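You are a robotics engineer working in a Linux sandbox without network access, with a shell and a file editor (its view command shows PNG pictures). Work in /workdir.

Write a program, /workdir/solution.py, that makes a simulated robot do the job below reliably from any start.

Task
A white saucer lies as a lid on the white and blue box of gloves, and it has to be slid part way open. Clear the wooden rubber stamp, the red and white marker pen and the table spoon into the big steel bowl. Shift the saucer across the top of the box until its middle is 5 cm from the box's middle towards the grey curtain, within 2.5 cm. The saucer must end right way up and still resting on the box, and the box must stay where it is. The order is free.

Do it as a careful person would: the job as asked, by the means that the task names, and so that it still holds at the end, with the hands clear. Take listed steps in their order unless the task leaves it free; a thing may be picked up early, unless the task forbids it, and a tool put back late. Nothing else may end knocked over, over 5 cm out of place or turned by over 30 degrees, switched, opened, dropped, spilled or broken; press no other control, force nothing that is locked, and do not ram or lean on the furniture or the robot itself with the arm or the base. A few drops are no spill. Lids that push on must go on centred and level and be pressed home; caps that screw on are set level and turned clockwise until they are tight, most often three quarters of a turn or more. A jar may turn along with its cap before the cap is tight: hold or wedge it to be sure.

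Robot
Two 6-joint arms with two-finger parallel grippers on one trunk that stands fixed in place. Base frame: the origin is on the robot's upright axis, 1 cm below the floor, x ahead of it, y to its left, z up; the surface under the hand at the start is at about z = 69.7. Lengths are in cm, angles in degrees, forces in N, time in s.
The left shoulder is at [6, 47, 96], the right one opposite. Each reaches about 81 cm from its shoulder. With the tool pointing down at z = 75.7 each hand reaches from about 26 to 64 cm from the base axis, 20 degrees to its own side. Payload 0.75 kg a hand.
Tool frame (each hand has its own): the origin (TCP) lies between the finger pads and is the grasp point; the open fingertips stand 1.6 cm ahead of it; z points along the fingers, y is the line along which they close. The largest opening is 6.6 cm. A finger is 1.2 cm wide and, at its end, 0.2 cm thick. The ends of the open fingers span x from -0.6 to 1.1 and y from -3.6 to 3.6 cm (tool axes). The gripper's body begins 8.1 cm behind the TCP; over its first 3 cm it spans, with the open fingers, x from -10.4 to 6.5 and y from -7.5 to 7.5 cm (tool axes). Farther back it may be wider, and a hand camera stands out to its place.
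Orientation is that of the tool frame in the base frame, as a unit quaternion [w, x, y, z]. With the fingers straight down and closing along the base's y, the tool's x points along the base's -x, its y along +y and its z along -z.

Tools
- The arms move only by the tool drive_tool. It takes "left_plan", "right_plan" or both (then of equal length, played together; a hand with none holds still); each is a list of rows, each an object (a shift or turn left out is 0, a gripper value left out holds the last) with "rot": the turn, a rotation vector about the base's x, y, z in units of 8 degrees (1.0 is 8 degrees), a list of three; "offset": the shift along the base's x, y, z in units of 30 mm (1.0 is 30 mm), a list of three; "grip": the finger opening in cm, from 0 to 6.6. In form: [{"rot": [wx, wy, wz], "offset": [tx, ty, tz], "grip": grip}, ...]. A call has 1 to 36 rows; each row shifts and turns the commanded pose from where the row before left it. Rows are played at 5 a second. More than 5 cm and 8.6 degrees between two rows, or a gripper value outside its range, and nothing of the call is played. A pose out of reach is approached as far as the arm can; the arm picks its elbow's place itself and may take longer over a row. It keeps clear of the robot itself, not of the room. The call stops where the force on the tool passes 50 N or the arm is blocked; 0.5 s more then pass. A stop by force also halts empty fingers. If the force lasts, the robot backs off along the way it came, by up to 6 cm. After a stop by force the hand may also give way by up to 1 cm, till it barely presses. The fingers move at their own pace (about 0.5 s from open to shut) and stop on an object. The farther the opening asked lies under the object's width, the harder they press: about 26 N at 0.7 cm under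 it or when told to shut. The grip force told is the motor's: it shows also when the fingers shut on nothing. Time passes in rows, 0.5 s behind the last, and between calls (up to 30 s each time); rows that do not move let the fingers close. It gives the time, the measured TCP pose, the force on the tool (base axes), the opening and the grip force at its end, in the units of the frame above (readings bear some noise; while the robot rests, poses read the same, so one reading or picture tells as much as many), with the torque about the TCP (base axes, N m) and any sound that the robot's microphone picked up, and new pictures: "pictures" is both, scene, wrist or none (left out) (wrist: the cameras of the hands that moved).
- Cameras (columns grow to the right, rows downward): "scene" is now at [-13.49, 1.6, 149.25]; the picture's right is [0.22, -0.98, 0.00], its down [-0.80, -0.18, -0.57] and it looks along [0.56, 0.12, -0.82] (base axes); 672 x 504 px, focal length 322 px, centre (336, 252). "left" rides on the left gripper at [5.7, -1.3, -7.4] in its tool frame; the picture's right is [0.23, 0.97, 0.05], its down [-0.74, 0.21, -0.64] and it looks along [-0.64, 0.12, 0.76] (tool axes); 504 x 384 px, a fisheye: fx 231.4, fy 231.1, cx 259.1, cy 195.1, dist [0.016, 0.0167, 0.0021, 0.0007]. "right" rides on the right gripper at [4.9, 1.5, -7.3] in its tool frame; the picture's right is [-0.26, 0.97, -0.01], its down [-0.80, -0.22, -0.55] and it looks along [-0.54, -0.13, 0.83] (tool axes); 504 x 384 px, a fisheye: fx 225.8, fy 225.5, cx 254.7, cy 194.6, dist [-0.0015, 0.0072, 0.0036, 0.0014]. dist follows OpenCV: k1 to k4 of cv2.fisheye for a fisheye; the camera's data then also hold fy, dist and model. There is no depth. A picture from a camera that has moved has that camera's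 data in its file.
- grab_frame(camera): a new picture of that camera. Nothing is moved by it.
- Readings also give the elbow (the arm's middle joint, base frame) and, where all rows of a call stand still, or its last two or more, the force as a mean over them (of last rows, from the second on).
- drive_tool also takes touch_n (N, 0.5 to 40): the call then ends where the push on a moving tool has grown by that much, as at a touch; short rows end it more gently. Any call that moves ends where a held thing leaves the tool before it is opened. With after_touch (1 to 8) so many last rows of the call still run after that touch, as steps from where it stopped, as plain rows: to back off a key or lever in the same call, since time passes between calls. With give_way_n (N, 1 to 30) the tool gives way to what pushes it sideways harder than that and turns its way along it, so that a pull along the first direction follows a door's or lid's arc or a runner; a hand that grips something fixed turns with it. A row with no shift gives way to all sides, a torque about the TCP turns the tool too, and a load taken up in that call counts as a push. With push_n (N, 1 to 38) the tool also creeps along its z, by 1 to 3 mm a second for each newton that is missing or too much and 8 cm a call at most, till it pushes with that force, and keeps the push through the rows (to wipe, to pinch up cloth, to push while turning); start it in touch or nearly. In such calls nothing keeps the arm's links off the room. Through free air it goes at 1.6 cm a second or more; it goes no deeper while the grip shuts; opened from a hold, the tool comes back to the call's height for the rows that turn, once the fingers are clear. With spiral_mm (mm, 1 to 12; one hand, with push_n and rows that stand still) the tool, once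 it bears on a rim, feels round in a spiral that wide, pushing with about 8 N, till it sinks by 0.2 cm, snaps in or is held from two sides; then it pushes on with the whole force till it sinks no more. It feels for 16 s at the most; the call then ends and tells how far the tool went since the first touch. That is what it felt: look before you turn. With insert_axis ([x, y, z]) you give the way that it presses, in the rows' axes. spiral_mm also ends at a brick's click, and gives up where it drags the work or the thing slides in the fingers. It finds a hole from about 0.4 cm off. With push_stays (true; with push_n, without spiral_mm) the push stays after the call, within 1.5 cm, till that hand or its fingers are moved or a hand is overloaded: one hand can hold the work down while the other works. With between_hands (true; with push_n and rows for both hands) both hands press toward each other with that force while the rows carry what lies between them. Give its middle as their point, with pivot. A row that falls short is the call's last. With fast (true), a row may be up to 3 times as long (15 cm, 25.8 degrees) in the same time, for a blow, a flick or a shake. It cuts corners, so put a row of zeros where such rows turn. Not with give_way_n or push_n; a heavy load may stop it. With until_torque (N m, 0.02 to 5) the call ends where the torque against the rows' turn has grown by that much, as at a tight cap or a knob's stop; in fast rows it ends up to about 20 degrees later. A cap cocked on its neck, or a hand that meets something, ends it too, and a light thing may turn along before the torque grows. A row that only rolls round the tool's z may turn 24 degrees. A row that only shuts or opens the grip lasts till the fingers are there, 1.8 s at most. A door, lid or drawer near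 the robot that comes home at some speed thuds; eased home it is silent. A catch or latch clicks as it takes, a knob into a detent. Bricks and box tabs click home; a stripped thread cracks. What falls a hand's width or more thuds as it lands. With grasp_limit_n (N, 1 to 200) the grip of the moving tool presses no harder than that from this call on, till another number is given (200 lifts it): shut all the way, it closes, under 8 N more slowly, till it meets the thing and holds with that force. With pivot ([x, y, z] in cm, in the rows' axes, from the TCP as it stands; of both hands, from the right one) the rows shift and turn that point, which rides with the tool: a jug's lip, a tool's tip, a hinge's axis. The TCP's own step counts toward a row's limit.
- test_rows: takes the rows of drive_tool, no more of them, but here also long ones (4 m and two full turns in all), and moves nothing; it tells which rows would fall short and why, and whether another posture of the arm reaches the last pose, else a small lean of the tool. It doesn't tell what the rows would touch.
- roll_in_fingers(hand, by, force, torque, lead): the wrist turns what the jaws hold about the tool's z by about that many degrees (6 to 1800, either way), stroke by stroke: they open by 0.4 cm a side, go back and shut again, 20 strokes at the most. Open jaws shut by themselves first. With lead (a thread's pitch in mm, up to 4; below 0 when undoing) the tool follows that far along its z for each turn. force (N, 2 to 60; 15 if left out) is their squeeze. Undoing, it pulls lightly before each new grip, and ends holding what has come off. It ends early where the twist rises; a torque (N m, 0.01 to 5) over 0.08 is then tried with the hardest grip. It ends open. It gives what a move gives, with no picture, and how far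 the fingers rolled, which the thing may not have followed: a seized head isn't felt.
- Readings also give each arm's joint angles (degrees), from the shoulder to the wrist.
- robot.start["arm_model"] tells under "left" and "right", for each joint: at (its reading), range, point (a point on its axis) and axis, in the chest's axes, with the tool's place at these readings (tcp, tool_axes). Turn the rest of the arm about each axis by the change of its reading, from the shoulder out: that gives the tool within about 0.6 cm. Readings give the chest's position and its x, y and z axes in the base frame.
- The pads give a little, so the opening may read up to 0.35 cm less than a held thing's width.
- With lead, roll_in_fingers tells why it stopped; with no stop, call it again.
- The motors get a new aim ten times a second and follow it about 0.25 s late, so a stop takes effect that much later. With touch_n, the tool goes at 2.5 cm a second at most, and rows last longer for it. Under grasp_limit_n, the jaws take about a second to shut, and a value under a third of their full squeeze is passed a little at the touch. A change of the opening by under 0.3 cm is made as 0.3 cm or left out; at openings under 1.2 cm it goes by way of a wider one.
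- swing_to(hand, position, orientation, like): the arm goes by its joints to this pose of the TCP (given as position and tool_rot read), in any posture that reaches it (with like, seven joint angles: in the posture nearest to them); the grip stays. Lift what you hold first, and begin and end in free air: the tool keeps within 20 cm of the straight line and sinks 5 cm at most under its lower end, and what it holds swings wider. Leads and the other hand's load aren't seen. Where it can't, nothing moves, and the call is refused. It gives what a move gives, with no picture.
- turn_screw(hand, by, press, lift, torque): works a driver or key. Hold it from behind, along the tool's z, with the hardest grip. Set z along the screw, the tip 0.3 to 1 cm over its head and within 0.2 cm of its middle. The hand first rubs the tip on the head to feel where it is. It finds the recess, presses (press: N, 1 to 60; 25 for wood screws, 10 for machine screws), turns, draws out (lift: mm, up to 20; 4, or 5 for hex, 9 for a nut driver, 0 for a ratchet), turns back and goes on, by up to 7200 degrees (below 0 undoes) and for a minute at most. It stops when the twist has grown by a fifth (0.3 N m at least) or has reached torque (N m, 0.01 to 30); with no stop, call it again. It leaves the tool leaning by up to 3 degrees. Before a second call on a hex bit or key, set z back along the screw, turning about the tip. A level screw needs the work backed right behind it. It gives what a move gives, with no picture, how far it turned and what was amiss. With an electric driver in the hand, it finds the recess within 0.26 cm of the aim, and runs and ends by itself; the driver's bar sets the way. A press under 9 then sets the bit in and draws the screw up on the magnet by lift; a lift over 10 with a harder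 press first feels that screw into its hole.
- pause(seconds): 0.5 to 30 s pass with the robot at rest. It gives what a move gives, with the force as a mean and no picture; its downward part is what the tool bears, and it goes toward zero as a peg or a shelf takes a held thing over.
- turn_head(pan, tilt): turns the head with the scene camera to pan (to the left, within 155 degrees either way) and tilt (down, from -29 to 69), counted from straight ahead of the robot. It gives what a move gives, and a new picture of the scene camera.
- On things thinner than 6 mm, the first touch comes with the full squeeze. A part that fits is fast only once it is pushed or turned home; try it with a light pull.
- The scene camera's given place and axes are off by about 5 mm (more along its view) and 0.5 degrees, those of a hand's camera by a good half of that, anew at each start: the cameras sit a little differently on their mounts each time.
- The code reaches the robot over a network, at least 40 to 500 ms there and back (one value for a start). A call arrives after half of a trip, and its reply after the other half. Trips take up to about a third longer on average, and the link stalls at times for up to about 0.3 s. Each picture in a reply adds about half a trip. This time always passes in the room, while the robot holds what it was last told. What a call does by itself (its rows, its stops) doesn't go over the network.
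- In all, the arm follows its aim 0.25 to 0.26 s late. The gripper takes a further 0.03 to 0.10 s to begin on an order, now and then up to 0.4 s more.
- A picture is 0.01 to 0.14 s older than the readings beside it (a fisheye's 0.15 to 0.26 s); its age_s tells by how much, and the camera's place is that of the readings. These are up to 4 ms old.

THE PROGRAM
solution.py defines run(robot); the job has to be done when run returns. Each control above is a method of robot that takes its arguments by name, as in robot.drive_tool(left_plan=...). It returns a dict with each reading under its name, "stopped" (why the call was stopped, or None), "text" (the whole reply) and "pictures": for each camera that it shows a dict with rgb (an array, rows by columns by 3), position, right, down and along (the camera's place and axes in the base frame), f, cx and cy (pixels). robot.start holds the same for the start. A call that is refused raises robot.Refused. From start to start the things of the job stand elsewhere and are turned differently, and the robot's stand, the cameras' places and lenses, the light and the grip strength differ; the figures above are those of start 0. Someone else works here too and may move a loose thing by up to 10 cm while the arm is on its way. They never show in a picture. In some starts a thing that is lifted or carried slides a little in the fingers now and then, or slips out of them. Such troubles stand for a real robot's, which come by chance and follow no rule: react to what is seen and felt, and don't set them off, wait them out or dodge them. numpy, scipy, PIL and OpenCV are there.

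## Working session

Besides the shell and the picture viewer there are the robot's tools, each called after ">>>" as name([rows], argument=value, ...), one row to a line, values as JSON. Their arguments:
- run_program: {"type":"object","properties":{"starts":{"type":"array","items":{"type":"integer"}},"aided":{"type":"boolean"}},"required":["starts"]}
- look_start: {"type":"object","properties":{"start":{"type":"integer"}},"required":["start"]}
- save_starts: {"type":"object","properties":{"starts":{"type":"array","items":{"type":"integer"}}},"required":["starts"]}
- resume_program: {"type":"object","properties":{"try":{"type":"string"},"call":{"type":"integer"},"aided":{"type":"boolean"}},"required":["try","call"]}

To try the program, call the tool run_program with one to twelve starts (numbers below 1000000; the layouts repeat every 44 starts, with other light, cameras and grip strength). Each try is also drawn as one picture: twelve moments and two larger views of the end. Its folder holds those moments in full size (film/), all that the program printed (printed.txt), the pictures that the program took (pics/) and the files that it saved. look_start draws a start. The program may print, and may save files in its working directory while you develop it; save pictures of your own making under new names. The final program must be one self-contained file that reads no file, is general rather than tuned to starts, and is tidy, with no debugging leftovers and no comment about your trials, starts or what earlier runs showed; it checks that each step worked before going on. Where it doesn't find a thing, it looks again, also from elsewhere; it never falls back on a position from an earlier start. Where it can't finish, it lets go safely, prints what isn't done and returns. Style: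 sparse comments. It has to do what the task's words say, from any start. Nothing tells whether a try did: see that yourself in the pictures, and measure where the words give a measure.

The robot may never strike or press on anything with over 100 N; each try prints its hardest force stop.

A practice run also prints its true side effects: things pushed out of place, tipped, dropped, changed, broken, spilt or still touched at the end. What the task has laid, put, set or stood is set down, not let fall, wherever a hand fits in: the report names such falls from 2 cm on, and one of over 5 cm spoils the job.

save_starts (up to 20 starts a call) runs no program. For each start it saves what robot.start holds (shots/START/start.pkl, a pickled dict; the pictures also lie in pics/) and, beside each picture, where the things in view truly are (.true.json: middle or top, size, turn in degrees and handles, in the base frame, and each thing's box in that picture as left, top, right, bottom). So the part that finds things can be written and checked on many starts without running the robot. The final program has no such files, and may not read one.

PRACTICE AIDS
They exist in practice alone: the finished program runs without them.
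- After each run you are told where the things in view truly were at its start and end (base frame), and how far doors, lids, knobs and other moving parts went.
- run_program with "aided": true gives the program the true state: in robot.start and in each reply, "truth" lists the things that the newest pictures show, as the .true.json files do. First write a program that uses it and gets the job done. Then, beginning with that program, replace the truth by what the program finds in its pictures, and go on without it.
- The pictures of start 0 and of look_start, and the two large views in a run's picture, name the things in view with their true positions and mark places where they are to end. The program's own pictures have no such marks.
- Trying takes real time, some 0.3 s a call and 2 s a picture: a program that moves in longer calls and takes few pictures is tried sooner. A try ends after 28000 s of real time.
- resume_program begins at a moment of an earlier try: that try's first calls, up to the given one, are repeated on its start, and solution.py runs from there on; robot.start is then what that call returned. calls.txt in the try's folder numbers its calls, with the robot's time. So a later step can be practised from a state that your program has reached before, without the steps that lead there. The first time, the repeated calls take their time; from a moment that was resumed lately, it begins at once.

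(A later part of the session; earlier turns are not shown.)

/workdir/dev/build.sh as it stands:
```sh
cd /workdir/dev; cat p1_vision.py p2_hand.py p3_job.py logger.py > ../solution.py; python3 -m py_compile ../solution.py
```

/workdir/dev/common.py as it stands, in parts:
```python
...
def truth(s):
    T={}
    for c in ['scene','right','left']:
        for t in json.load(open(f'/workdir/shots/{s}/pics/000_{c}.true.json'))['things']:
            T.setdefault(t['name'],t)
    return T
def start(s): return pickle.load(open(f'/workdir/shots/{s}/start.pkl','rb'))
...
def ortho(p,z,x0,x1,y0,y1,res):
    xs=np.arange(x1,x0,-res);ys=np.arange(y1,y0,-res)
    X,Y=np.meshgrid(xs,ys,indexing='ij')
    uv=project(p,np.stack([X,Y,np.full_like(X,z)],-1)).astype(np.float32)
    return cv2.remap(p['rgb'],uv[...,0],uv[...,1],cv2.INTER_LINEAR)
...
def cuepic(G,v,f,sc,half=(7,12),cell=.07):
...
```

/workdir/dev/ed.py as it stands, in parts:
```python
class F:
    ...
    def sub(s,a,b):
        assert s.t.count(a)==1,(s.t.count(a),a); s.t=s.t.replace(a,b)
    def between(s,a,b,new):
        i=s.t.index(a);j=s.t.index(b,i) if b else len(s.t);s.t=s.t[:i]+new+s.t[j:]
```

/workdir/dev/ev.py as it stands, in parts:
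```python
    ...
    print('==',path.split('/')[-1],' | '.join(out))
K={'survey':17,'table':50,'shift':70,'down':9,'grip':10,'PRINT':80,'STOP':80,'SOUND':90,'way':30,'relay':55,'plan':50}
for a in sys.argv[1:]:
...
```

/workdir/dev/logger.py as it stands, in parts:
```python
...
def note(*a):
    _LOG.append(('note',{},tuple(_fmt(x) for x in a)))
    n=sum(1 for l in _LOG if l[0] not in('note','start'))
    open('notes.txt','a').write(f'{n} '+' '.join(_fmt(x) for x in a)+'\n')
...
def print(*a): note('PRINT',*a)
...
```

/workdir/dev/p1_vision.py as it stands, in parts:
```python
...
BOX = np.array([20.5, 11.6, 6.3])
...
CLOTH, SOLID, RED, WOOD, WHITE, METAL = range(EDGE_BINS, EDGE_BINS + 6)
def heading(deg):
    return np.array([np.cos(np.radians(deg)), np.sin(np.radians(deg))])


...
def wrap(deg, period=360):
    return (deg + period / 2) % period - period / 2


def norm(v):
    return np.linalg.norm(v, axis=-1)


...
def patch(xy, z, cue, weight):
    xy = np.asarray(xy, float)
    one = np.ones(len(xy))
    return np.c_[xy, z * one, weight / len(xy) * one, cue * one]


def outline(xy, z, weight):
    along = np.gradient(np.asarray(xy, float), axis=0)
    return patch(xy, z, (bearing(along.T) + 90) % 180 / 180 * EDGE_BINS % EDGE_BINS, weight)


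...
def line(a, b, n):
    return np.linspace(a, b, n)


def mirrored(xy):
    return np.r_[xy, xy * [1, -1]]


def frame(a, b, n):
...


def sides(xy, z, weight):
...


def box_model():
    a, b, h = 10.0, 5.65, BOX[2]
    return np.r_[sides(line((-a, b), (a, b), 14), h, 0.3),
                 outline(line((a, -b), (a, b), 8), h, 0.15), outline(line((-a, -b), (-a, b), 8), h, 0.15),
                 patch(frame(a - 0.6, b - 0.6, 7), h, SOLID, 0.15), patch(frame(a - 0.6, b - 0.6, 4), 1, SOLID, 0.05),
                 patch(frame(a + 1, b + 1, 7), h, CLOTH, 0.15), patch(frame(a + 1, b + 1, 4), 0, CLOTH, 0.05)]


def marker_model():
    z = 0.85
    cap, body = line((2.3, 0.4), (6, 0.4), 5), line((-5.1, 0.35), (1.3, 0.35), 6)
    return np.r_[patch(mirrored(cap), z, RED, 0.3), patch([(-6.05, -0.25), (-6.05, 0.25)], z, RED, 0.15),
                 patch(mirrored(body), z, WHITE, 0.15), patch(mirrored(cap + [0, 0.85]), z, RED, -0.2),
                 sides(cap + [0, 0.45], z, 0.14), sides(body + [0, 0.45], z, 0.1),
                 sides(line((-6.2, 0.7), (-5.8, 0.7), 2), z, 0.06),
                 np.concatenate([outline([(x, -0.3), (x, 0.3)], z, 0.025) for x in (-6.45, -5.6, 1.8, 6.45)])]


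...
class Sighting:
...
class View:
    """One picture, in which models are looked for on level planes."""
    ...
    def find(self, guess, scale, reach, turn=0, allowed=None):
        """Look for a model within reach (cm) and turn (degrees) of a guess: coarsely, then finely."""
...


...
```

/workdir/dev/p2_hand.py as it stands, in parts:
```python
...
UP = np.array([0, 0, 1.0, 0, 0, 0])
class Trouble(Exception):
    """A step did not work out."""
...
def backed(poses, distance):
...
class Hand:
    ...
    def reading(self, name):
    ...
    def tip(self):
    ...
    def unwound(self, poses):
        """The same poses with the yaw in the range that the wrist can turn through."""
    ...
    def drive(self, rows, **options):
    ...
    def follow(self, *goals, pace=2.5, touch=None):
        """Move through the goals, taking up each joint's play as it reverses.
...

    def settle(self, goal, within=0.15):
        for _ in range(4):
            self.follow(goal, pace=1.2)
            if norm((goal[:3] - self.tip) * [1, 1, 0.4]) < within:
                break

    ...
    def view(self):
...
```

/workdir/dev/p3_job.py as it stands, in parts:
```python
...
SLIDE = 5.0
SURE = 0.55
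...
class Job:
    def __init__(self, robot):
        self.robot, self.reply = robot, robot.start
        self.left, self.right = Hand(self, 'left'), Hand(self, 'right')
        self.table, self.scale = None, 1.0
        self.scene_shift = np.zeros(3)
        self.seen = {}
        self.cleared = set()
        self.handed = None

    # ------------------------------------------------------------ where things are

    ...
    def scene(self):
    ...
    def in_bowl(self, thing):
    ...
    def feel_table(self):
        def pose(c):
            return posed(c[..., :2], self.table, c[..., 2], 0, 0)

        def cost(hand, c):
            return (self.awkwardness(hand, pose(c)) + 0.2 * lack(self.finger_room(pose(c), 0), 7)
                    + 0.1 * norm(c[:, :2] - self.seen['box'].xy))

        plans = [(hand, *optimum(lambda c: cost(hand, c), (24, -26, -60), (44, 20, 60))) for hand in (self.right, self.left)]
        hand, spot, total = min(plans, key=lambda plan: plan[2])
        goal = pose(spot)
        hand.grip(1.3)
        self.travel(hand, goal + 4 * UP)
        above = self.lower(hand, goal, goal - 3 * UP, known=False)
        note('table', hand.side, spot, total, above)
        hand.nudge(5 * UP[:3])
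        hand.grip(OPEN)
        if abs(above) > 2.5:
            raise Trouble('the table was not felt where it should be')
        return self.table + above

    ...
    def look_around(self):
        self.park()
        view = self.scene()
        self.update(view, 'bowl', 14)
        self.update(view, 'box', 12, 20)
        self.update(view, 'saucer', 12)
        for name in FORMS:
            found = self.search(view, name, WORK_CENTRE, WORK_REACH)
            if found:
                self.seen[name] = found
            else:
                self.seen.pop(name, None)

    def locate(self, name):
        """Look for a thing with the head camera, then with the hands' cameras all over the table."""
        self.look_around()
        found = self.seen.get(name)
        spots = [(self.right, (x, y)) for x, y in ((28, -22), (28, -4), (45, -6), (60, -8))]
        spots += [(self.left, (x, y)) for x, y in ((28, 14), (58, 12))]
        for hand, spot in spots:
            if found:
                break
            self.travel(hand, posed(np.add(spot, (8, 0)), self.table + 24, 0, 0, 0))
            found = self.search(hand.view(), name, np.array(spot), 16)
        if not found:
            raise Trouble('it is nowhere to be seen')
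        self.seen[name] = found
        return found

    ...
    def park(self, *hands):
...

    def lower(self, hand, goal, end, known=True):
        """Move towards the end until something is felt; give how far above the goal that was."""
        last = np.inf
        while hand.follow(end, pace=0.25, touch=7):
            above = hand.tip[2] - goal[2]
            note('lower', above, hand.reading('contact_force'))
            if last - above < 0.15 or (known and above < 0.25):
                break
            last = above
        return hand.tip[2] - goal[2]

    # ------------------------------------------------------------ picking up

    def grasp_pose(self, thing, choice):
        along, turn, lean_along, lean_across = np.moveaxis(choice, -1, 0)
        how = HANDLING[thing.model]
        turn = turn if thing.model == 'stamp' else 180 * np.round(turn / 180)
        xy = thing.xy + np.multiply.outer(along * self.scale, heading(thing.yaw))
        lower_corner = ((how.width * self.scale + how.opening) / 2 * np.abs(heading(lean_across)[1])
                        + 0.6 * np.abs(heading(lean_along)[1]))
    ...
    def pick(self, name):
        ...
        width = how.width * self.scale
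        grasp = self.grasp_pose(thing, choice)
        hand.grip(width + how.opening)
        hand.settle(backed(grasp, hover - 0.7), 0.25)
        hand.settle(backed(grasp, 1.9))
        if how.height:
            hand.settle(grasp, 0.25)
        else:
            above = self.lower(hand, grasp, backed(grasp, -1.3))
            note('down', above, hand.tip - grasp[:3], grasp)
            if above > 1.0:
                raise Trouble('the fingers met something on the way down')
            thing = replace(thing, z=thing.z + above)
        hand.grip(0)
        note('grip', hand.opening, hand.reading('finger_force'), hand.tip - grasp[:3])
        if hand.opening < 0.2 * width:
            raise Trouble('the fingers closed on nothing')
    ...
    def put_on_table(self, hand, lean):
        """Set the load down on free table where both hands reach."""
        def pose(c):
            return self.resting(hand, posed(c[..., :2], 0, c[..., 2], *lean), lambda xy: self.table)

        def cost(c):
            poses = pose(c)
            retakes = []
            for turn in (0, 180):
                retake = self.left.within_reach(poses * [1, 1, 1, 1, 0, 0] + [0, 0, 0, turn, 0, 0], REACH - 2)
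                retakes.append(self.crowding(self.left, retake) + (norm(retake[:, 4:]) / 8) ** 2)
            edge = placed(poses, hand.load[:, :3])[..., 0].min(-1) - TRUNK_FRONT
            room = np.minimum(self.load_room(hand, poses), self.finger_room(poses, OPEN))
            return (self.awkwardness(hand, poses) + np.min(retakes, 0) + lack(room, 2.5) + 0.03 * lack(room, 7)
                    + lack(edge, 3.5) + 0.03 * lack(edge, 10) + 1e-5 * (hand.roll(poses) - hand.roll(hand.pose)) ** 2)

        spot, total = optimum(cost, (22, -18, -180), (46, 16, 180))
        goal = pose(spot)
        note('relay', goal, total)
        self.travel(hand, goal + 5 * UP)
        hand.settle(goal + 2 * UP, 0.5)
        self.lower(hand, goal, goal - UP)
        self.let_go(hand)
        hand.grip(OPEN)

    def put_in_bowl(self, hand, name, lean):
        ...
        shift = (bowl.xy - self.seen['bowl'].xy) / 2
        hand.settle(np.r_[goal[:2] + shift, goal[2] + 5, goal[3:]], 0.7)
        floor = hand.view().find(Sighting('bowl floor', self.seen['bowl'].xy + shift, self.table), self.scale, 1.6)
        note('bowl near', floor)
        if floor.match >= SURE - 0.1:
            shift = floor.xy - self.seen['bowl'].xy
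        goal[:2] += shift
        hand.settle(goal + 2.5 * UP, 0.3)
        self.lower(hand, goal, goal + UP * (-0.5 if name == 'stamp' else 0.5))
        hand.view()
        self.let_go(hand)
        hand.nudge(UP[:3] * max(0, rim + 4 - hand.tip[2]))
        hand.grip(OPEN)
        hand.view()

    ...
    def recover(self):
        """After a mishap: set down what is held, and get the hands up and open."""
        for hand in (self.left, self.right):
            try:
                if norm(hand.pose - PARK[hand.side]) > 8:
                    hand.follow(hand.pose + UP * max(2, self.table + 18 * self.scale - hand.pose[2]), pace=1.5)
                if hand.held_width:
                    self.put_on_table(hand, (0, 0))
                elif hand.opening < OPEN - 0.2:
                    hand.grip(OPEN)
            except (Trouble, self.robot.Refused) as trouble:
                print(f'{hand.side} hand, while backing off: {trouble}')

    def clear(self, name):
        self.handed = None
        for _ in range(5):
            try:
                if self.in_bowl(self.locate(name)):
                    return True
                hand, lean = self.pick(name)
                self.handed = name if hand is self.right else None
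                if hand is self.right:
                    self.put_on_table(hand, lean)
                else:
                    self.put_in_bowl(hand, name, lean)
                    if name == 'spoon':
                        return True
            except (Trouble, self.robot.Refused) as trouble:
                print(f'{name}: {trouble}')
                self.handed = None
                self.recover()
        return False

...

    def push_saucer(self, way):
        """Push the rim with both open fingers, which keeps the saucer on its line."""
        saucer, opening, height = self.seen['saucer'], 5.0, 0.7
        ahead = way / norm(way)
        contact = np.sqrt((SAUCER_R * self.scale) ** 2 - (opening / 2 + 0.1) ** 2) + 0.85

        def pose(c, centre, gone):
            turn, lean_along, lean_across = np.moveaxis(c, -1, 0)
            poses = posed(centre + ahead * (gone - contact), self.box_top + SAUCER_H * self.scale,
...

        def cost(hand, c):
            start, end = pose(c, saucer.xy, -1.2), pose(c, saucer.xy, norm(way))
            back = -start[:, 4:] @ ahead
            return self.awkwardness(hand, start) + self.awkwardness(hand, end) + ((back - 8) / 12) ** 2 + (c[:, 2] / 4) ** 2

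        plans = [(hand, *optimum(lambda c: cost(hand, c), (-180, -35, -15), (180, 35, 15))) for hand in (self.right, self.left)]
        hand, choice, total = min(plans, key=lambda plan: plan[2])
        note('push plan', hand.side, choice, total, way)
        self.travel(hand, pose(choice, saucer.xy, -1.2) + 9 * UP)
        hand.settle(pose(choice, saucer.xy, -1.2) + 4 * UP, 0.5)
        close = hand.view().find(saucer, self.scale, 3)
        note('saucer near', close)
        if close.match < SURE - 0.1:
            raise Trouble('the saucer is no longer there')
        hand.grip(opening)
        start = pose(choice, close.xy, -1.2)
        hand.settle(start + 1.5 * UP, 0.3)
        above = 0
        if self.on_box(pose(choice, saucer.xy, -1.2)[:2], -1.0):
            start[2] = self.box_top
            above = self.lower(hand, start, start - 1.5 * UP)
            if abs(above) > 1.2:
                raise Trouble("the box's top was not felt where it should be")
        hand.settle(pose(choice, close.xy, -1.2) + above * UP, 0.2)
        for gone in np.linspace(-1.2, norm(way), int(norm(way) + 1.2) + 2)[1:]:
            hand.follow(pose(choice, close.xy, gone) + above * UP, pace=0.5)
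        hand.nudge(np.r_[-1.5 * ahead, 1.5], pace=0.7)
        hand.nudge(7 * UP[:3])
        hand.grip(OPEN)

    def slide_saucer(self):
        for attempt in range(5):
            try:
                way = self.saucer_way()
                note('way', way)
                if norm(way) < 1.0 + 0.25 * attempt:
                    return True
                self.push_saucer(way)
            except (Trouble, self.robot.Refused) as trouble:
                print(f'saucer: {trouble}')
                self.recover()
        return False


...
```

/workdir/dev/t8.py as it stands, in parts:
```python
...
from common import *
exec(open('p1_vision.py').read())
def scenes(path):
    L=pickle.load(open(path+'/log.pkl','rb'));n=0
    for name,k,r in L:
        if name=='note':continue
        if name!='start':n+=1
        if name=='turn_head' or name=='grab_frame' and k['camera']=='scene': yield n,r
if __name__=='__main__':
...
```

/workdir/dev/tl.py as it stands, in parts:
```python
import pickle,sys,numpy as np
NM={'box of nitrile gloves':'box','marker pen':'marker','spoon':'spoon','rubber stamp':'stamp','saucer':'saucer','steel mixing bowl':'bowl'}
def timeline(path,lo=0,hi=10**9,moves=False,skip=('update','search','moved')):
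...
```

```bash
cd /workdir/dev; python3 tl.py 010_start3 69 127 | cut -c1-170; echo; python3 tl.py 010_start4 68 98 | cut -c1-170
```

```text
70 plan marker r [  0.1  47.6 -10.6   6.7] 7.51
72 far <marker 59.1,-13.1 z75.5 y88 s0.82 m0.82>
75 near <marker 59.5,-13.6 z75.5 y87 s0.80 m0.80> [ 58.41 -13.82  79.07]
82 lower 1.84 [-17.1, -9.7, -1.2]
84 lower 1.50 [9.8, 6.3, 0.6]
86 lower 1.48 [-19.2, -11.7, -0.2]
86 down 1.48 [-0.39 -0.32  1.48] [ 59.48 -13.49  75.74  87.    -7.29 -10.26]
86 PRINT marker: the fingers met something on the way down
87       TRUE saucer [50.8, -12.9, 76.4] yaw -1.0 tilt 0 [75.5, 77.3]
90 plan marker r [  0.8  67.8 -12.4   7. ] 6.06
92 far <marker 59.1,-13.1 z75.5 y88 s0.83 m0.83>
94 near <marker 59.4,-13.7 z75.5 y88 s0.82 m0.82> [ 58.72 -13.08  79.59]
99 lower 1.23 [25.2, 14.1, -2.5]
101 lower 1.32 [11.2, 6.0, -0.1]
101 down 1.32 [-0.27 -0.38  1.32] [ 59.43 -12.81  75.76  88.    -7.45 -12.17]
101 PRINT marker: the fingers met something on the way down
105 plan marker r [-0.3  4.2 -7.8  7.9] 5.37
107 far <marker 59.0,-13.2 z75.5 y88 s0.83 m0.83>
109 near <marker 59.4,-13.7 z75.5 y87 s0.79 m0.79> [ 58.43 -13.95  79.22]
116 lower 1.55 [6.1, 4.0, -1.8]
118 lower 1.33 [6.3, 3.5, -0.4]
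120 lower 0.93 [13.8, 8.4, 1.7]
122 lower 0.53 [19.9, 12.0, -0.8]
124 lower -0.01 [4.5, 3.6, 1.3]
124 down -0.01 [ 0.28  0.13 -0.01] [ 59.39 -13.95  75.73  87.    -8.25  -7.36]
125 grip 1.48 33.20 [0.26 0.12 0.01]
126       TRUE marker [59.4, -13.2, 80.8] yaw 88.0 tilt 0 [79.9, 81.7]
126 lifted 1.48
127 relay [30.05 -6.05 69.42 98.44 -6.63 -8.85] 0.32

69 plan marker r [ -4.5 -43.9 -11.3  13.8] 10.63
71 far <marker 59.5,-6.1 z81.2 y85 s0.88 m0.88>
73 near <marker 60.2,-5.6 z81.2 y85 s0.85 m0.85> [ 58.06 -11.77  86.1 ]
79 lower 1.80 [-14.0, -9.4, -0.9]
81 lower 1.18 [18.4, 10.4, 0.1]
83 lower 1.08 [-21.4, -14.2, -2.7]
83 down 1.08 [-0.43 -0.32  1.08] [ 59.76 -10.44  81.64  85.   -14.7  -10.08]
83 PRINT marker: the fingers met something on the way down
87 plan marker r [ -4.5  59.1 -11.6  13.7] 11.01
89 far <marker 59.5,-6.2 z81.2 y85 s0.86 m0.86>
91 near <marker 59.8,-6.1 z81.2 y85 s0.85 m0.85> [ 57.7  -11.75  85.87]
96 lower -0.18 [14.3, 8.7, 2.9]
96 down -0.18 [ 0.46  0.15 -0.18] [ 59.36 -10.98  81.64  85.   -14.65 -10.39]
97 grip 1.58 32.60 [ 0.47  0.14 -0.28]
98       TRUE marker [60.1, -5.6, 86.2] yaw 83.0 tilt 2 [85.2, 87.3]
98 lifted 1.58
```

```bash
cd /workdir/dev; cat probe_id.py; ls ../runs; python3 - <<'E'
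import pickle
L=pickle.load(open('/workdir/runs/010_start3/log.pkl','rb'));n=0
for name,k,r in L:
    if name=='note':continue
    if name!='start':n+=1
    if n in(82,84,124): print(n,r['stopped'],'|',r['text'][:420].replace('\n',' / '))
E
python3 tl.py 010_start3 79 86 m | cut -c1-170;  python3 tl.py 010_start3 6 11 m | cut -c1-170
```

```text
import numpy as np, pickle
from scipy.spatial.transform import Rotation as R
L1,L2=30.58,30.0
def ik(sh,p,rot):
    w=p+rot.apply([0,0,-20])-sh;d=np.linalg.norm(w)
    base=np.arctan2(w[1],w[0]);up=np.arccos(w[2]/d)-np.arccos((L1**2+d*d-L2**2)/(2*L1*d));bend=np.arccos((d*d-L1**2-L2**2)/(2*L1*L2))
    return np.degrees(np.r_[base,up,bend,(R.from_euler('ZY',[base,up+bend]).inv()*rot).as_euler('ZYZ')])
def fk(sh,q):
    a=R.from_euler('ZY',q[:2],degrees=True);b=R.from_euler('ZY',[q[0],q[1]+q[2]],degrees=True);t=b*R.from_euler('ZYZ',q[3:],degrees=True)
    return sh+a.apply([0,0,L1])+b.apply([0,0,L2])+t.apply([0,0,20]),t
def run(robot):
    out=[]
    box=[t for t in robot.start['truth'] if t['name'].startswith('box')][0];z=box['foot_top_z'][1]+14
    D=[0,0,1,0]
    robot.swing_to(hand='left',position=[27,42,110],orientation=D)
    for s,spots in(('right',[(38,-6),(30,-10)]),('left',[(41,15),(30,0)])):
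        sh=np.array([6,47 if s=='left' else -47,96.01])
        def rd(r):
            q=r[s+'_tool_rot'];return ik(sh,np.array(r[s+'_position']),R.from_quat([*q[1:],q[0]]))
        robot.swing_to(hand=s,position=[28,6 if s=="left" else -8,102],orientation=D)
        for xy in spots:
            p=np.array([*xy,z]);r=robot.swing_to(hand=s,position=p.tolist(),orientation=D)
            q0=ik(sh,p,R.from_quat([0,1,0,0]));sg=np.array([1,1,-1,1,1,1]);cur=0
            out.append((s,xy,0,q0,rd(r),r))
            for to,n in [(3,3)]+[(3-.6*i,1) for i in range(1,11)]+[(-3+.6*i,1) for i in range(1,11)]+[(-3,6),(-3,5),(3,2),(3,5),(0,1)]:
                P=[fk(sh,q0+sg*a) for a in np.linspace(cur,to,n+1)];cur=to
                rows=[{'offset':((b[0]-a[0])/3).tolist(),'rot':((b[1]*a[1].inv()).as_rotvec(degrees=True)/8).tolist()} for a,b in zip(P,P[1:])]
                r=robot.drive_tool(**{s+'_plan':rows});out.append((s,xy,to,q0+sg*to,rd(r),r))
        robot.swing_to(hand=s,position=[28,6 if s=="left" else -8,102],orientation=D)
        robot.swing_to(hand=s,position=[27,42 if s=='left' else -42,110],orientation=D)
    pickle.dump(out,open('id.pkl','wb'))
002_start0
003_start3
004_start1
004_start10
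004_start13
004_start15
004_start18
004_start3
004_start5
004_start6
005_start0
006_start0
006_start1
006_start2
006_start7
007_start0
007_start2
007_start7
008_start0
009_start1
009_start2
009_start3
009_start4
009_start5
009_start6
010_start1
010_start2
010_start3
010_start4
010_start6
82 stopped in row 2 (right hand): the force on the tool changed by as much as was asked; the commanded pose now lies on the row's line, as far along as the tool got | clock: 185.1 / left_position: [26.98, 42.06, 110.17] / left_tool_rot: [0.012, 0.001, 1.0, -0.004] / left_contact_force: [0.6, 1.2, -0.9] / left_torque: [-0.15, -0.31, -0.02] / left_opening: 6.58 / left_finger_force: 0.0 / left_joint angles: [13.1, -27.4, 0.0, 108.3, 0.2, 97.8, 13.0] / left_elbow: [-2.3, 48.91, 125.4] / right_position: [58.91, -13.8, 79.19] / right_tool_rot: [0.107, -0.685, 0.72, 0.021] / right_contact_force: [-17.1, -9.7,
84 stopped in row 3 (right hand): the force on the tool changed by as much as was asked; the commanded pose now lies on the row's line, as far along as the tool got | clock: 187.6 / left_position: [26.98, 42.06, 110.17] / left_tool_rot: [0.012, 0.001, 1.0, -0.004] / left_contact_force: [-0.9, 1.4, -2.3] / left_torque: [-0.14, -0.26, -0.02] / left_opening: 6.58 / left_finger_force: 0.0 / left_joint angles: [13.1, -27.4, 0.0, 108.3, 0.2, 97.8, 13.0] / left_elbow: [-2.3, 48.91, 125.4] / right_position: [58.9, -13.77, 78.85] / right_tool_rot: [0.109, -0.683, 0.722, 0.021] / right_contact_force: [9.8, 6.3, 
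124 stopped in row 7 (right hand): the force on the tool changed by as much as was asked; the commanded pose now lies on the row's line, as far along as the tool got | clock: 270.3 / left_position: [26.98, 42.06, 110.17] / left_tool_rot: [0.012, 0.001, 1.0, -0.004] / left_contact_force: [-0.5, 0.7, -1.4] / left_torque: [-0.11, -0.26, -0.04] / left_opening: 6.58 / left_finger_force: 0.0 / left_joint angles: [13.1, -27.4, 0.0, 108.3, 0.2, 97.8, 13.0] / left_elbow: [-2.3, 48.91, 125.4] / right_position: [59.44, -13.73, 77.33] / right_tool_rot: [0.099, -0.684, 0.722, -0.003] / right_contact_force: [4.5, 3.6
79   mv r 2 [0.8 0.2 0.7] -> [59.02, -14.11, 80.54] F [-17.3, -9.3, 3.4] o 2.9 
79 moved [ 0.15 -0.05 -0.02 -0.02 -0.2   0.14]
80   mv r 3 [-0.2  0.6 -1.3] -> [59.09, -13.76, 79.49] F [-8.5, -5.7, 5.3] o 2.9 
80 moved [ 0.06  0.07  0.29  0.06 -0.61 -0.27]
81   mv r 1 [0. 0. 0.] -> [59.09, -13.76, 79.44] F [-11.6, -7.7, 4.9] o 2.9 
82   mv r 14 [ 0.2  0.4 -3.5] -> [58.91, -13.8, 79.19] F [-17.1, -9.7, -1.2] o 2.9 T
82 moved [-0.54 -0.55  3.11  0.15  0.05  0.04]
82 lower 1.84 [-17.1, -9.7, -1.2]
83   mv r 1 [-0.1  0.1 -1. ] -> [58.88, -13.8, 78.93] F [9.8, 5.0, 3.3] o 2.88 
84   mv r 13 [ 0.4  0.4 -3.2] -> [58.9, -13.77, 78.85] F [9.8, 6.3, 0.6] o 2.9 T
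84 moved [-0.55 -0.52  2.77 -0.18 -0.14 -0.1 ]
84 lower 1.50 [9.8, 6.3, 0.6]
85   mv r 1 [-0.1  0.  -1.1] -> [58.95, -13.77, 78.8] F [-10.4, -6.7, 3.1] o 2.9 
86   mv r 12 [ 0.4  0.5 -2.8] -> [58.9, -13.8, 78.83] F [-19.2, -11.7, -0.2] o 2.9 T
86 moved [-0.56 -0.55  2.75 -0.1   0.12  0.14]
86 lower 1.48 [-19.2, -11.7, -0.2]
86 down 1.48 [-0.39 -0.32  1.48] [ 59.48 -13.49  75.74  87.    -7.29 -10.26]
86 PRINT marker: the fingers met something on the way down
6   mv r 1 [-0.3 -0.6 -0.3] -> [32.39, -11.58, 74.25] F [1.9, 1.4, 4.9] o 1.29 
7   mv r 27 [-0.2  0.3 -6.4] -> [32.07, -11.87, 70.7] F [-3.4, -2.3, 1.9] o 1.32 T
7 moved [ 0.16 -0.05  2.99  0.02  0.92  0.21]
7 lower -0.01 [-3.4, -2.3, 1.9]
8   mv r 1 [-0.1 -0.1 -0.8] -> [32.08, -11.87, 70.71] F [-9.1, -12.6, 11.7] o 1.32 
9   mv r 12 [-0.1  0.2 -3. ] -> [32.08, -11.86, 70.7] F [2.6, 4.6, 1.7] o 1.34 T
9 moved [ 0.17 -0.04  2.99  0.02  1.04  0.2 ]
9 lower -0.01 [2.6, 4.6, 1.7]
9 table right [ 31.58 -11.81  -3.  ] 1.95 -0.01
10   mv r 3 [-0.1 -0.2  5.8] -> [31.87, -12.13, 75.35] F [8.1, 10.4, -8.9] o 1.29 
10 moved [-0.22 -0.29 -0.35  0.    0.36  0.56]
11   mv r 2 [0 0 0] -> [31.77, -12.32, 75.36] F [8.6, 10.0, -8.0] o 6.59 
11 survey 1.01 69.11 <box 50.9,-13.1 z69.1 y-3 s0.76 m0.76> <saucer 50.8,-12.9 z75.5 y0 s0.89 m0.89> <bowl 42.3,11.7 z69.1 y0 s0.97 m0.88> <tub 54.3,-35.5 z69.1 y0 s0.87 
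```

```bash
cd /workdir/dev; cat > t9.py <<'E'
from t8 import *
ims=[]
for path in ('010_start1','010_start2','010_start3','010_start4','010_start6'):
    S=list(scenes('/workdir/runs/'+path))
    n,r=S[-1]
    t=[t for t in r['truth'] if t['name'].startswith('steel')][0];c=t['centre']
    a=ortho(r['pictures']['scene'],t['foot_top_z'][0]+3,c[0]-12,c[0]+18,c[1]-15,c[1]+15,.125)
    L=pickle.load(open('/workdir/runs/'+path+'/log.pkl','rb'))
    i=max(i for i,l in enumerate(L) if l[0]=='note' and l[2][0]=='bowl near')
    P=[l[2] for l in L[i:] if l[0]=='grab_frame' and l[1]['camera']=='left'][1]
    b=cv2.resize(P['pictures']['left']['rgb'][:,60:444],(240,240),interpolation=cv2.INTER_AREA)
    ims.append(np.vstack([a[:240,:240],b]))
cv2.imwrite('m.png',np.hstack(ims)[...,::-1])
E
python3 t9.py; grep -E "^1[23][0-9] search.*marker" ../runs/010_start4/notes.txt | cut -c1-220
```

```text
139 search <marker 46.8,4.7 z74.3 y-112 s0.35 m0.35> <marker 43.4,3.1 z81.2 y-91 s0.35 m0.35> <marker 50.7,-8.7 z82.6 y173 s0.28 m0.28> <marker 48.0,17.2 z76.7 y85 s0.48 m0.48>Traceback (most recent call last):
  File "/workdir/dev/t9.py", line 6, in <module>
    t=[t for t in r['truth'] if t['name'].startswith('steel')][0];c=t['centre']
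      ~~~~~~~~~~~~~~~~~~~~~~~~~~~~~~~~~~~~~~~~~~~~~~~~~~~~~~~~^^^
IndexError: list index out of range
```

View /workdir/dev/m.png

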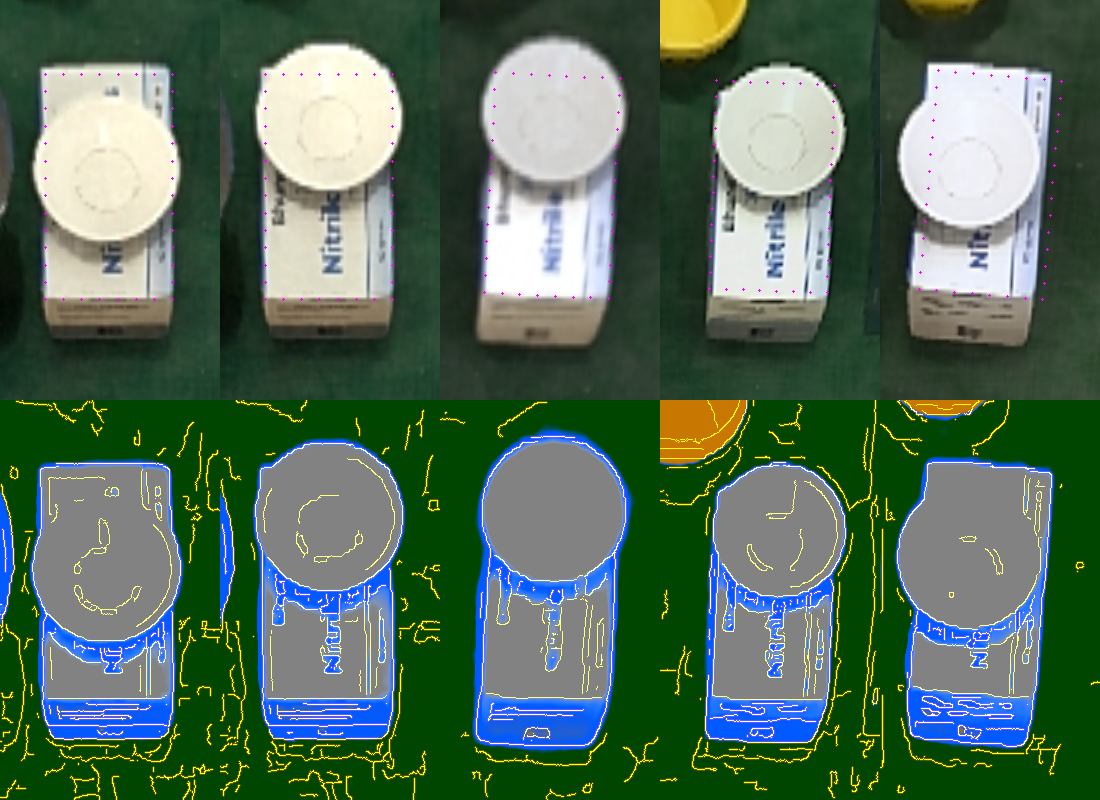

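```bash
cd /workdir/dev; python3 - <<'E'
import pickle
L=pickle.load(open('/workdir/runs/010_start3/log.pkl','rb'))
print([t['name'] for t in L[0][2]['truth']])
E
sed -i "s/'steel mixing bowl'/'mixing bowl'/" tl.py; sed -i "s/t\['name'\].startswith('steel')/t['name']=='mixing bowl'/" t9.py; python3 t9.py; python3 ev.py '010_*' | grep -o "[0-9]* \*bowl[^|]*"
```

```text
['rubber stamp', 'mixing bowl', 'marker pen', 'spoon', 'saucer', 'box of nitrile gloves', 'steel mixing bowl', 'mixed cracker bag', 'mixed cracker bag', 'mixed cracker bag', 'mixed cracker bag', 'mixed cracker bag', 'mixed cracker bag', 'mixed cracker bag', 'mixed cracker bag', 'mixed cracker bag']Traceback (most recent call last):
  File "/workdir/dev/t9.py", line 6, in <module>
    t=[t for t in r['truth'] if t['name']=='mixing bowl'][0];c=t['centre']
                                                               ~^^^^^^^^^^
KeyError: 'centre'
```

View /workdir/dev/m.png

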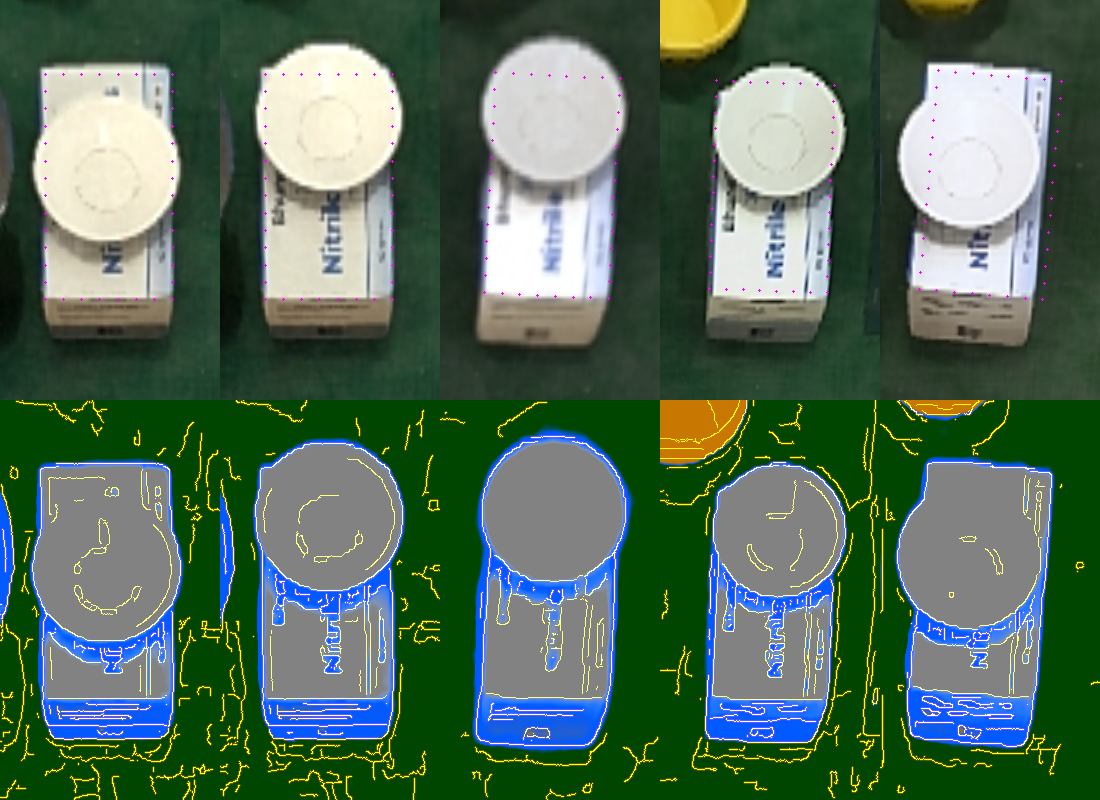

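```bash
cd /workdir/dev; sed -i "s/'mixing bowl':'bowl'/'steel mixing bowl':'bowl'/" tl.py; grep -c "steel mixing" tl.py; cat > t9.py <<'E'
from t8 import *
ims=[]
for path in ('010_start1','010_start2','010_start3','010_start4','010_start6'):
    S=list(scenes('/workdir/runs/'+path))
    n,r=S[-1]
    L=pickle.load(open('/workdir/runs/'+path+'/log.pkl','rb'))
    t=[t for l in L if l[0]!='note' for t in l[2].get('truth',[]) if t['name'].startswith('steel') and 'centre' in t][-1];c=t['centre']
    print(path,[t['name'] for t in r['truth']][:8])
    a=ortho(r['pictures']['scene'],t['foot_top_z'][0]+3,c[0]-12,c[0]+18,c[1]-15,c[1]+15,.125)
    i=max(i for i,l in enumerate(L) if l[0]=='note' and l[2][0]=='bowl near')
    P=[l[2] for l in L[i:] if l[0]=='grab_frame' and l[1]['camera']=='left'][1]
    b=cv2.resize(P['pictures']['left']['rgb'][:,60:444],(240,240),interpolation=cv2.INTER_AREA)
    ims.append(np.vstack([a[:240,:240],b]))
cv2.imwrite('m.png',np.hstack(ims)[...,::-1])
E
python3 t9.py
```

```text
1
010_start1 ['rubber stamp', 'mixing bowl', 'marker pen', 'spoon', 'saucer', 'box of nitrile gloves', 'mixed cracker bag', 'mixed cracker bag']
010_start2 ['rubber stamp', 'mixing bowl', 'marker pen', 'spoon', 'saucer', 'box of nitrile gloves', 'mixed cracker bag', 'mixed cracker bag']
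010_start3 ['rubber stamp', 'mixing bowl', 'marker pen', 'spoon', 'saucer', 'box of nitrile gloves', 'mixed cracker bag', 'mixed cracker bag']
010_start4 ['rubber stamp', 'mixing bowl', 'marker pen', 'spoon', 'saucer', 'box of nitrile gloves', 'mixed cracker bag', 'mixed cracker bag']
010_start6 ['rubber stamp', 'mixing bowl', 'marker pen', 'spoon', 'saucer', 'box of nitrile gloves', 'mixed cracker bag', 'mixed cracker bag']
```

View /workdir/dev/m.png

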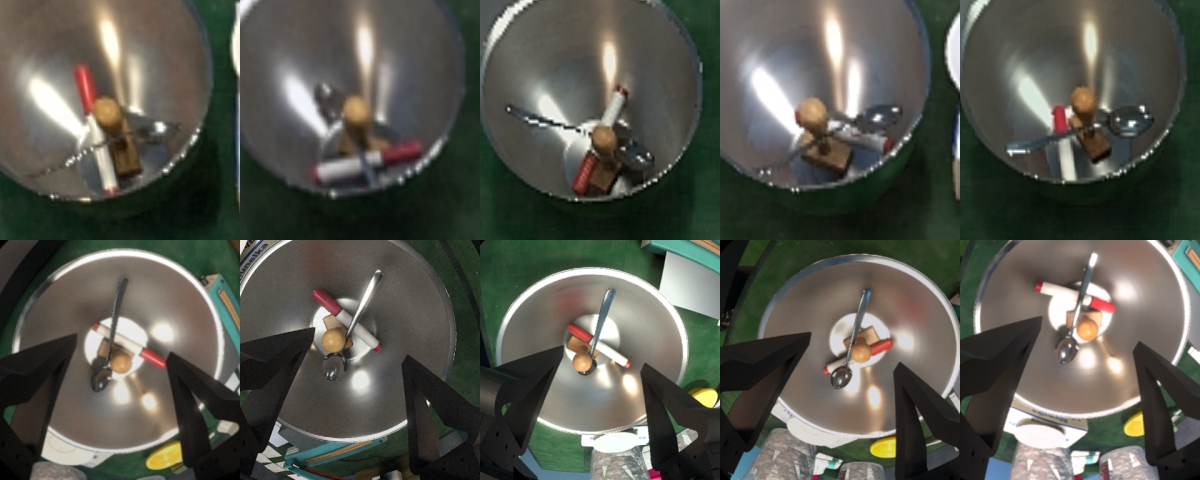

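```bash
cd /workdir/dev; cat ed.py; ls ../shots | tr '\n' ' '; python3 - <<'E'
from ed import F
with F('p1_vision.py') as f:
    f.between('def box_model():','def marker_model():','''def box_model():
    """As seen from the robot, with the near end face in view."""
    a, b, h = BOX / [2, 2, 1]
    side, near, far = line((-a, b), (a, b), 14), line((-a, 1 - b), (-a, b - 1), 8), line((a, -b), (a, b), 8)
    return np.r_[sides(side, h, 0.25), outline(near, h, 0.15), outline(near, 0, 0.1), outline(far, h, 0.1),
                 patch(frame(a - 0.6, b - 0.6, 7), h, SOLID, 0.1), patch(near + [0.8, 0], h, WHITE, 0.05),
                 patch(near, 1.2, SOLID, 0.08), patch(near - [0.8, 0], 0, CLOTH, 0.07),
                 patch(np.r_[mirrored(side + [0, 1]), far + [1, 0]], h, CLOTH, 0.1)]


''')
E
sed -n '/^def box_model/,/^def marker_model/p' p1_vision.py | tail -5
cat > t10.py <<'E'
from t8 import *
E=[]
def test(tag,pic,T):
    t=T['box of nitrile gloves'];s=T['saucer'];v=View(pic);sc=t['size'][0]/20.5
    f=v.find(Sighting('box',np.array([45,0.]),t['foot_top_z'][0]),sc,(26,36),30)
    g=v.find(Sighting('saucer',f.xy,t['foot_top_z'][1]),sc,12)
    e=np.r_[(g.xy-f.xy)-(np.array(s['centre'])-t['centre'])[:2],wrap(f.yaw-t['yaw'],180),f.match,g.match];E.append(e)
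    if norm(e[:2])>.6 or abs(e[2])>2.5 or e[3]<.65: print(tag,e.round(2))
for path in sorted(glob.glob('/workdir/runs/010*'))+['/workdir/runs/008_start0','/workdir/runs/009_start5']:
    S=list(scenes(path))
    for n,r in S[:1]+S[-3:]: test((path[-10:],n),r['pictures']['scene'],{t['name']:t for t in r['truth']})
for s in sorted(map(int,os.listdir('/workdir/shots'))): test(s,start(s)['pictures']['scene'],truth(s))
E=np.array(E);print(len(E),E.mean(0).round(2),E.std(0).round(2),E.min(0).round(2),E.max(0).round(2))
E
python3 t10.py
```

```text
class F:
    def __init__(s,p): s.p='/workdir/dev/'+p; s.t=open(s.p).read()
    def __enter__(s): return s
    def __exit__(s,e,*a):
        if e is None: open(s.p,'w').write(s.t)
    def sub(s,a,b):
        assert s.t.count(a)==1,(s.t.count(a),a); s.t=s.t.replace(a,b)
    def between(s,a,b,new):
        i=s.t.index(a);j=s.t.index(b,i) if b else len(s.t);s.t=s.t[:i]+new+s.t[j:]
0 1 10 11 12 13 14 15 16 17 18 19 2 3 4 5 6 7 8 9                  patch(near, 1.2, SOLID, 0.08), patch(near - [0.8, 0], 0, CLOTH, 0.07),
                 patch(np.r_[mirrored(side + [0, 1]), far + [1, 0]], h, CLOTH, 0.1)]


def marker_model():
('010_start6', 3) [ 0.61 -0.94  0.    0.76  0.83]
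('010_start6', 208) [ 0.77  0.65 -1.    0.78  0.83]
('010_start6', 215) [ 0.7   0.72 -1.    0.78  0.83]
('009_start5', 123) [ 0.17 -0.06  0.    0.63  0.93]
6 [ 0.68 -0.28  0.    0.78  0.8 ]
15 [1.1  0.   0.   0.79 0.78]
48 [ 0.19  0.03 -0.25  0.81  0.85] [0.23 0.22 0.85 0.06 0.06] [-0.1  -0.94 -2.    0.63  0.74] [1.1  0.72 2.   0.89 0.94]
```

```bash
cd /workdir/dev; cat > t11.py <<'E'
from t8 import *
for s in range(20):
    T=truth(s);sc=T['box of nitrile gloves']['size'][0]/20.5
    print(s,round(sc,3),[round(T[n]['size'][i]/sc,2) for n,i in(('saucer',1),('marker pen',0),('spoon',0),('rubber stamp',0),('steel mixing bowl',1))],end=' ;\n'[s%2*2])
ims=[]
for path in ('010_start6','010_start4','010_start3'):
    L=pickle.load(open('/workdir/runs/'+path+'/log.pkl','rb'))
    for cam,r in (('scene',next(l[2] for l in L if l[0]=='turn_head')),('right',next(l[2] for l in L if l[0]=='grab_frame' and l[1]['camera']=='right'))):
        T={t['name']:t for t in r['truth']};t=T['saucer'];sc=T['box of nitrile gloves']['size'][0]/20.5
        v=View(r['pictures'][cam]);f=v.find(Sighting('saucer',np.array(t['centre'][:2]),t['foot_top_z'][0]),sc,4)
        print(path,cam,(f.xy-t['centre'][:2]).round(2),f.match)
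        ims.append(cuepic(globals(),v,f,sc,(12,10),.1))
cv2.imwrite('m.png',np.hstack(ims)[...,::-1])
E
python3 t11.py
```

```text
0 1.0 [12.2, 12.9, 18.0, 5.9, 24.4] 1 1.102 [12.25, 12.88, 18.05, 5.9, 24.4]Traceback (most recent call last):
  File "/workdir/dev/t11.py", line 4, in <module>
    print(s,round(sc,3),[round(T[n]['size'][i]/sc,2) for n,i in(('saucer',1),('marker pen',0),('spoon',0),('rubber stamp',0),('steel mixing bowl',1))],end=' ;\n'[s%2*2])
                               ~^^^
KeyError: 'steel mixing bowl'
```

```bash
cd /workdir/dev; sed -i "s/('steel mixing bowl',1))\]/('steel mixing bowl',1)) if n in T]/" t11.py; python3 t11.py
```

```text
0 1.0 [12.2, 12.9, 18.0, 5.9, 24.4] 1 1.102 [12.25, 12.88, 18.05, 5.9, 24.4]
2 1.078 [12.24, 12.89, 18.09, 5.94] 3 1.02 [12.16, 12.85, 18.05, 5.89, 24.33]
4 1.073 [12.21, 12.86, 18.08, 5.96, 24.41] 5 1.02 [12.26, 12.85, 18.05, 5.89]
6 1.005 [12.24, 12.94, 18.01, 5.87] 7 1.083 [12.19, 12.93, 18.01, 5.91, 24.38]
8 1.088 [12.23, 12.87, 18.02, 5.88] 9 1.083 [12.19, 12.93, 18.1, 5.91]
10 1.102 [12.25, 12.88, 18.05, 5.9, 24.49] 11 1.088 [12.23, 12.87, 18.02, 5.88, 24.45]
12 0.976 [12.2, 12.91, 18.04, 5.95] 13 1.02 [12.16, 12.85, 18.05, 5.89]
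14 1.01 [12.18, 12.87, 18.02, 5.94] 15 1.083 [12.19, 12.93, 18.1, 5.91, 24.47]
16 0.985 [12.18, 12.89, 18.06, 5.89, 24.46] 17 1.024 [12.2, 12.89, 18.06, 5.86]
18 0.966 [12.22, 12.84, 18.02, 5.9, 24.43] 19 0.98 [12.24, 12.85, 18.05, 5.92]
010_start6 scene [ 1.88 -1.41] 0.8220438835676759
010_start6 right [-0.21  0.14] 0.8206993540962378
010_start4 scene [0.66 1.06] 0.7838534828572542
010_start4 right [-0.4  -0.33] 0.9054541970913605
010_start3 scene [-0.54  0.07] 0.892672716678741
010_start3 right [-0.73 -0.07] 0.8908176083238987
```

View /workdir/dev/m.png

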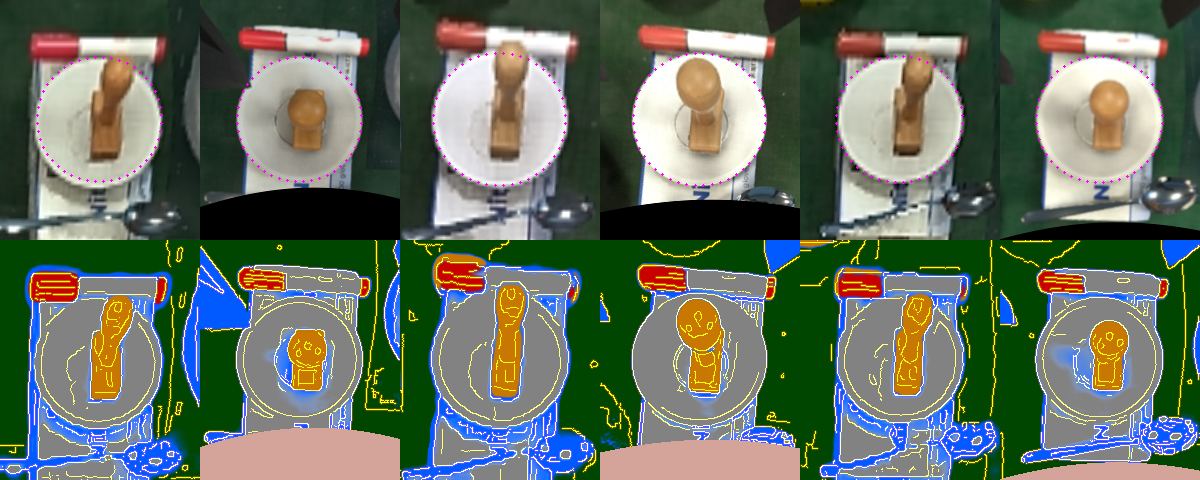

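```bash
cd /workdir/dev; python3 - <<'E'
from ed import F
with F('p3_job.py') as f:
    f.between('    def lower(self','    # ------------------------------------------------------------ picking up','''    def lower(self, hand, end, enough=-np.inf):
        """Move down towards the end until something bears the hand; under a height, any touch is enough."""
        lowest = np.inf
        while hand.follow(end, pace=0.25, touch=7) and hand.tip[2] > max(enough, end[2] + 0.3):
            # The joints' friction can feel like a touch, so see whether the hand goes on.
            here = hand.pose
            lowest = min(lowest, here[2])
            hand.follow(here + (hand.unwound(end) - here) * 0.5 / max(here[2] - end[2], 0.5), pace=0.3)
            note('lower', here[2] - end[2], lowest - hand.tip[2], hand.reading('contact_force'))
            if lowest - hand.tip[2] < 0.1:
                hand.ease(0.9)
                note('eased', lowest - hand.tip[2], hand.reading('contact_force'))
                break
            lowest = hand.tip[2]
        return hand.tip[2]

''')
    f.sub("above = self.lower(hand, goal, goal - 3 * UP, known=False)","above = self.lower(hand, goal - 3 * UP) - goal[2]")
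    f.sub("above = self.lower(hand, grasp, backed(grasp, -1.3))","above = self.lower(hand, backed(grasp, -1.5)) - grasp[2]")
    f.sub("self.lower(hand, goal, goal - UP)","self.lower(hand, goal - UP, goal[2] + 0.25)")
    f.sub("self.lower(hand, goal, goal + UP * (-0.5 if name == 'stamp' else 0.5))","self.lower(hand, goal + UP * (-0.5 if name == 'stamp' else 0.5), goal[2] + 0.25)")
    f.sub("above = self.lower(hand, start, start - 1.5 * UP)","above = self.lower(hand, start - 1.5 * UP) - start[2]")
    f.between('    def locate(self','        spots = [','''    def locate(self, name):
        """Look for a thing with the head camera, then with the hands' cameras all over the table."""
        found = self.seen.get(name)
''')
    f.between('    def clear(self','    def push_saucer','''    def is_cleared(self, name):
        """What was let go in the bowl may lie hidden there, but must not be seen anywhere else."""
        self.look_around()
        thing = self.seen.get(name)
        if name in self.released and not (thing and thing.match > SURE + 0.2):
            return True
        return self.in_bowl(self.locate(name))

    def clear(self, name):
        self.handed = None
        for _ in range(7):
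            try:
                if self.is_cleared(name):
                    return True
                hand, lean = self.pick(name)
                self.handed = name if hand is self.right else None
                if hand is self.right:
                    self.put_on_table(hand, lean)
                else:
                    self.put_in_bowl(hand, name, lean)
                    self.released.add(name)
            except (Trouble, self.robot.Refused) as trouble:
                print(f'{name}: {trouble}')
                self.handed = None
                self.recover()
        return False

    # ------------------------------------------------------------ the saucer

''')
    f.sub("self.cleared = set()","self.released = set()")
    f.sub("""        note('push plan', hand.side, choice, total, way)
""","""        note('push plan', hand.side, choice, total, way)
        if total > 25:
            raise Trouble('no hand has room to push it')
""")
    f.between('    def slide_saucer','            except (Trouble, self.robot.Refused) as trouble:\n                print(f\'saucer','''    def slide_saucer(self):
        """Its place lies along the box, away from the robot, towards the curtain."""
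        box = self.seen['box']
        place = box.xy + SLIDE * heading(box.yaw)
        for attempt in range(5):
            try:
                self.look_around()
                way = place - self.seen['saucer'].xy
                note('way', way)
                if norm(way) < 1.0 + 0.2 * attempt:
                    return True
                self.push_saucer(way)
''')
    f.sub("""        self.park()
        view = self.scene()
""","""        self.park()
        if self.looked_at is self.reply:
            return
        self.looked_at, view = self.reply, self.scene()
""")
    f.sub("        self.handed = None\n\n    # ---","        self.handed = self.looked_at = None\n\n    # ---")
with F('p2_hand.py') as f:
    f.sub("    def settle(self",'''    def ease(self, rise):
        """Take a press off, without leaving the surface."""
        self.drive([{'offset': [0, 0, rise / 3]}])
        self.lead = self.lead / 2

    def settle(self''')
E
sh build.sh; sed -i "s/K={'survey':17,'table':50,'shift':70,/K={'survey':17,/; s/'relay':55,/'relay':19,/" ev.py
```

```text
(no output)
```

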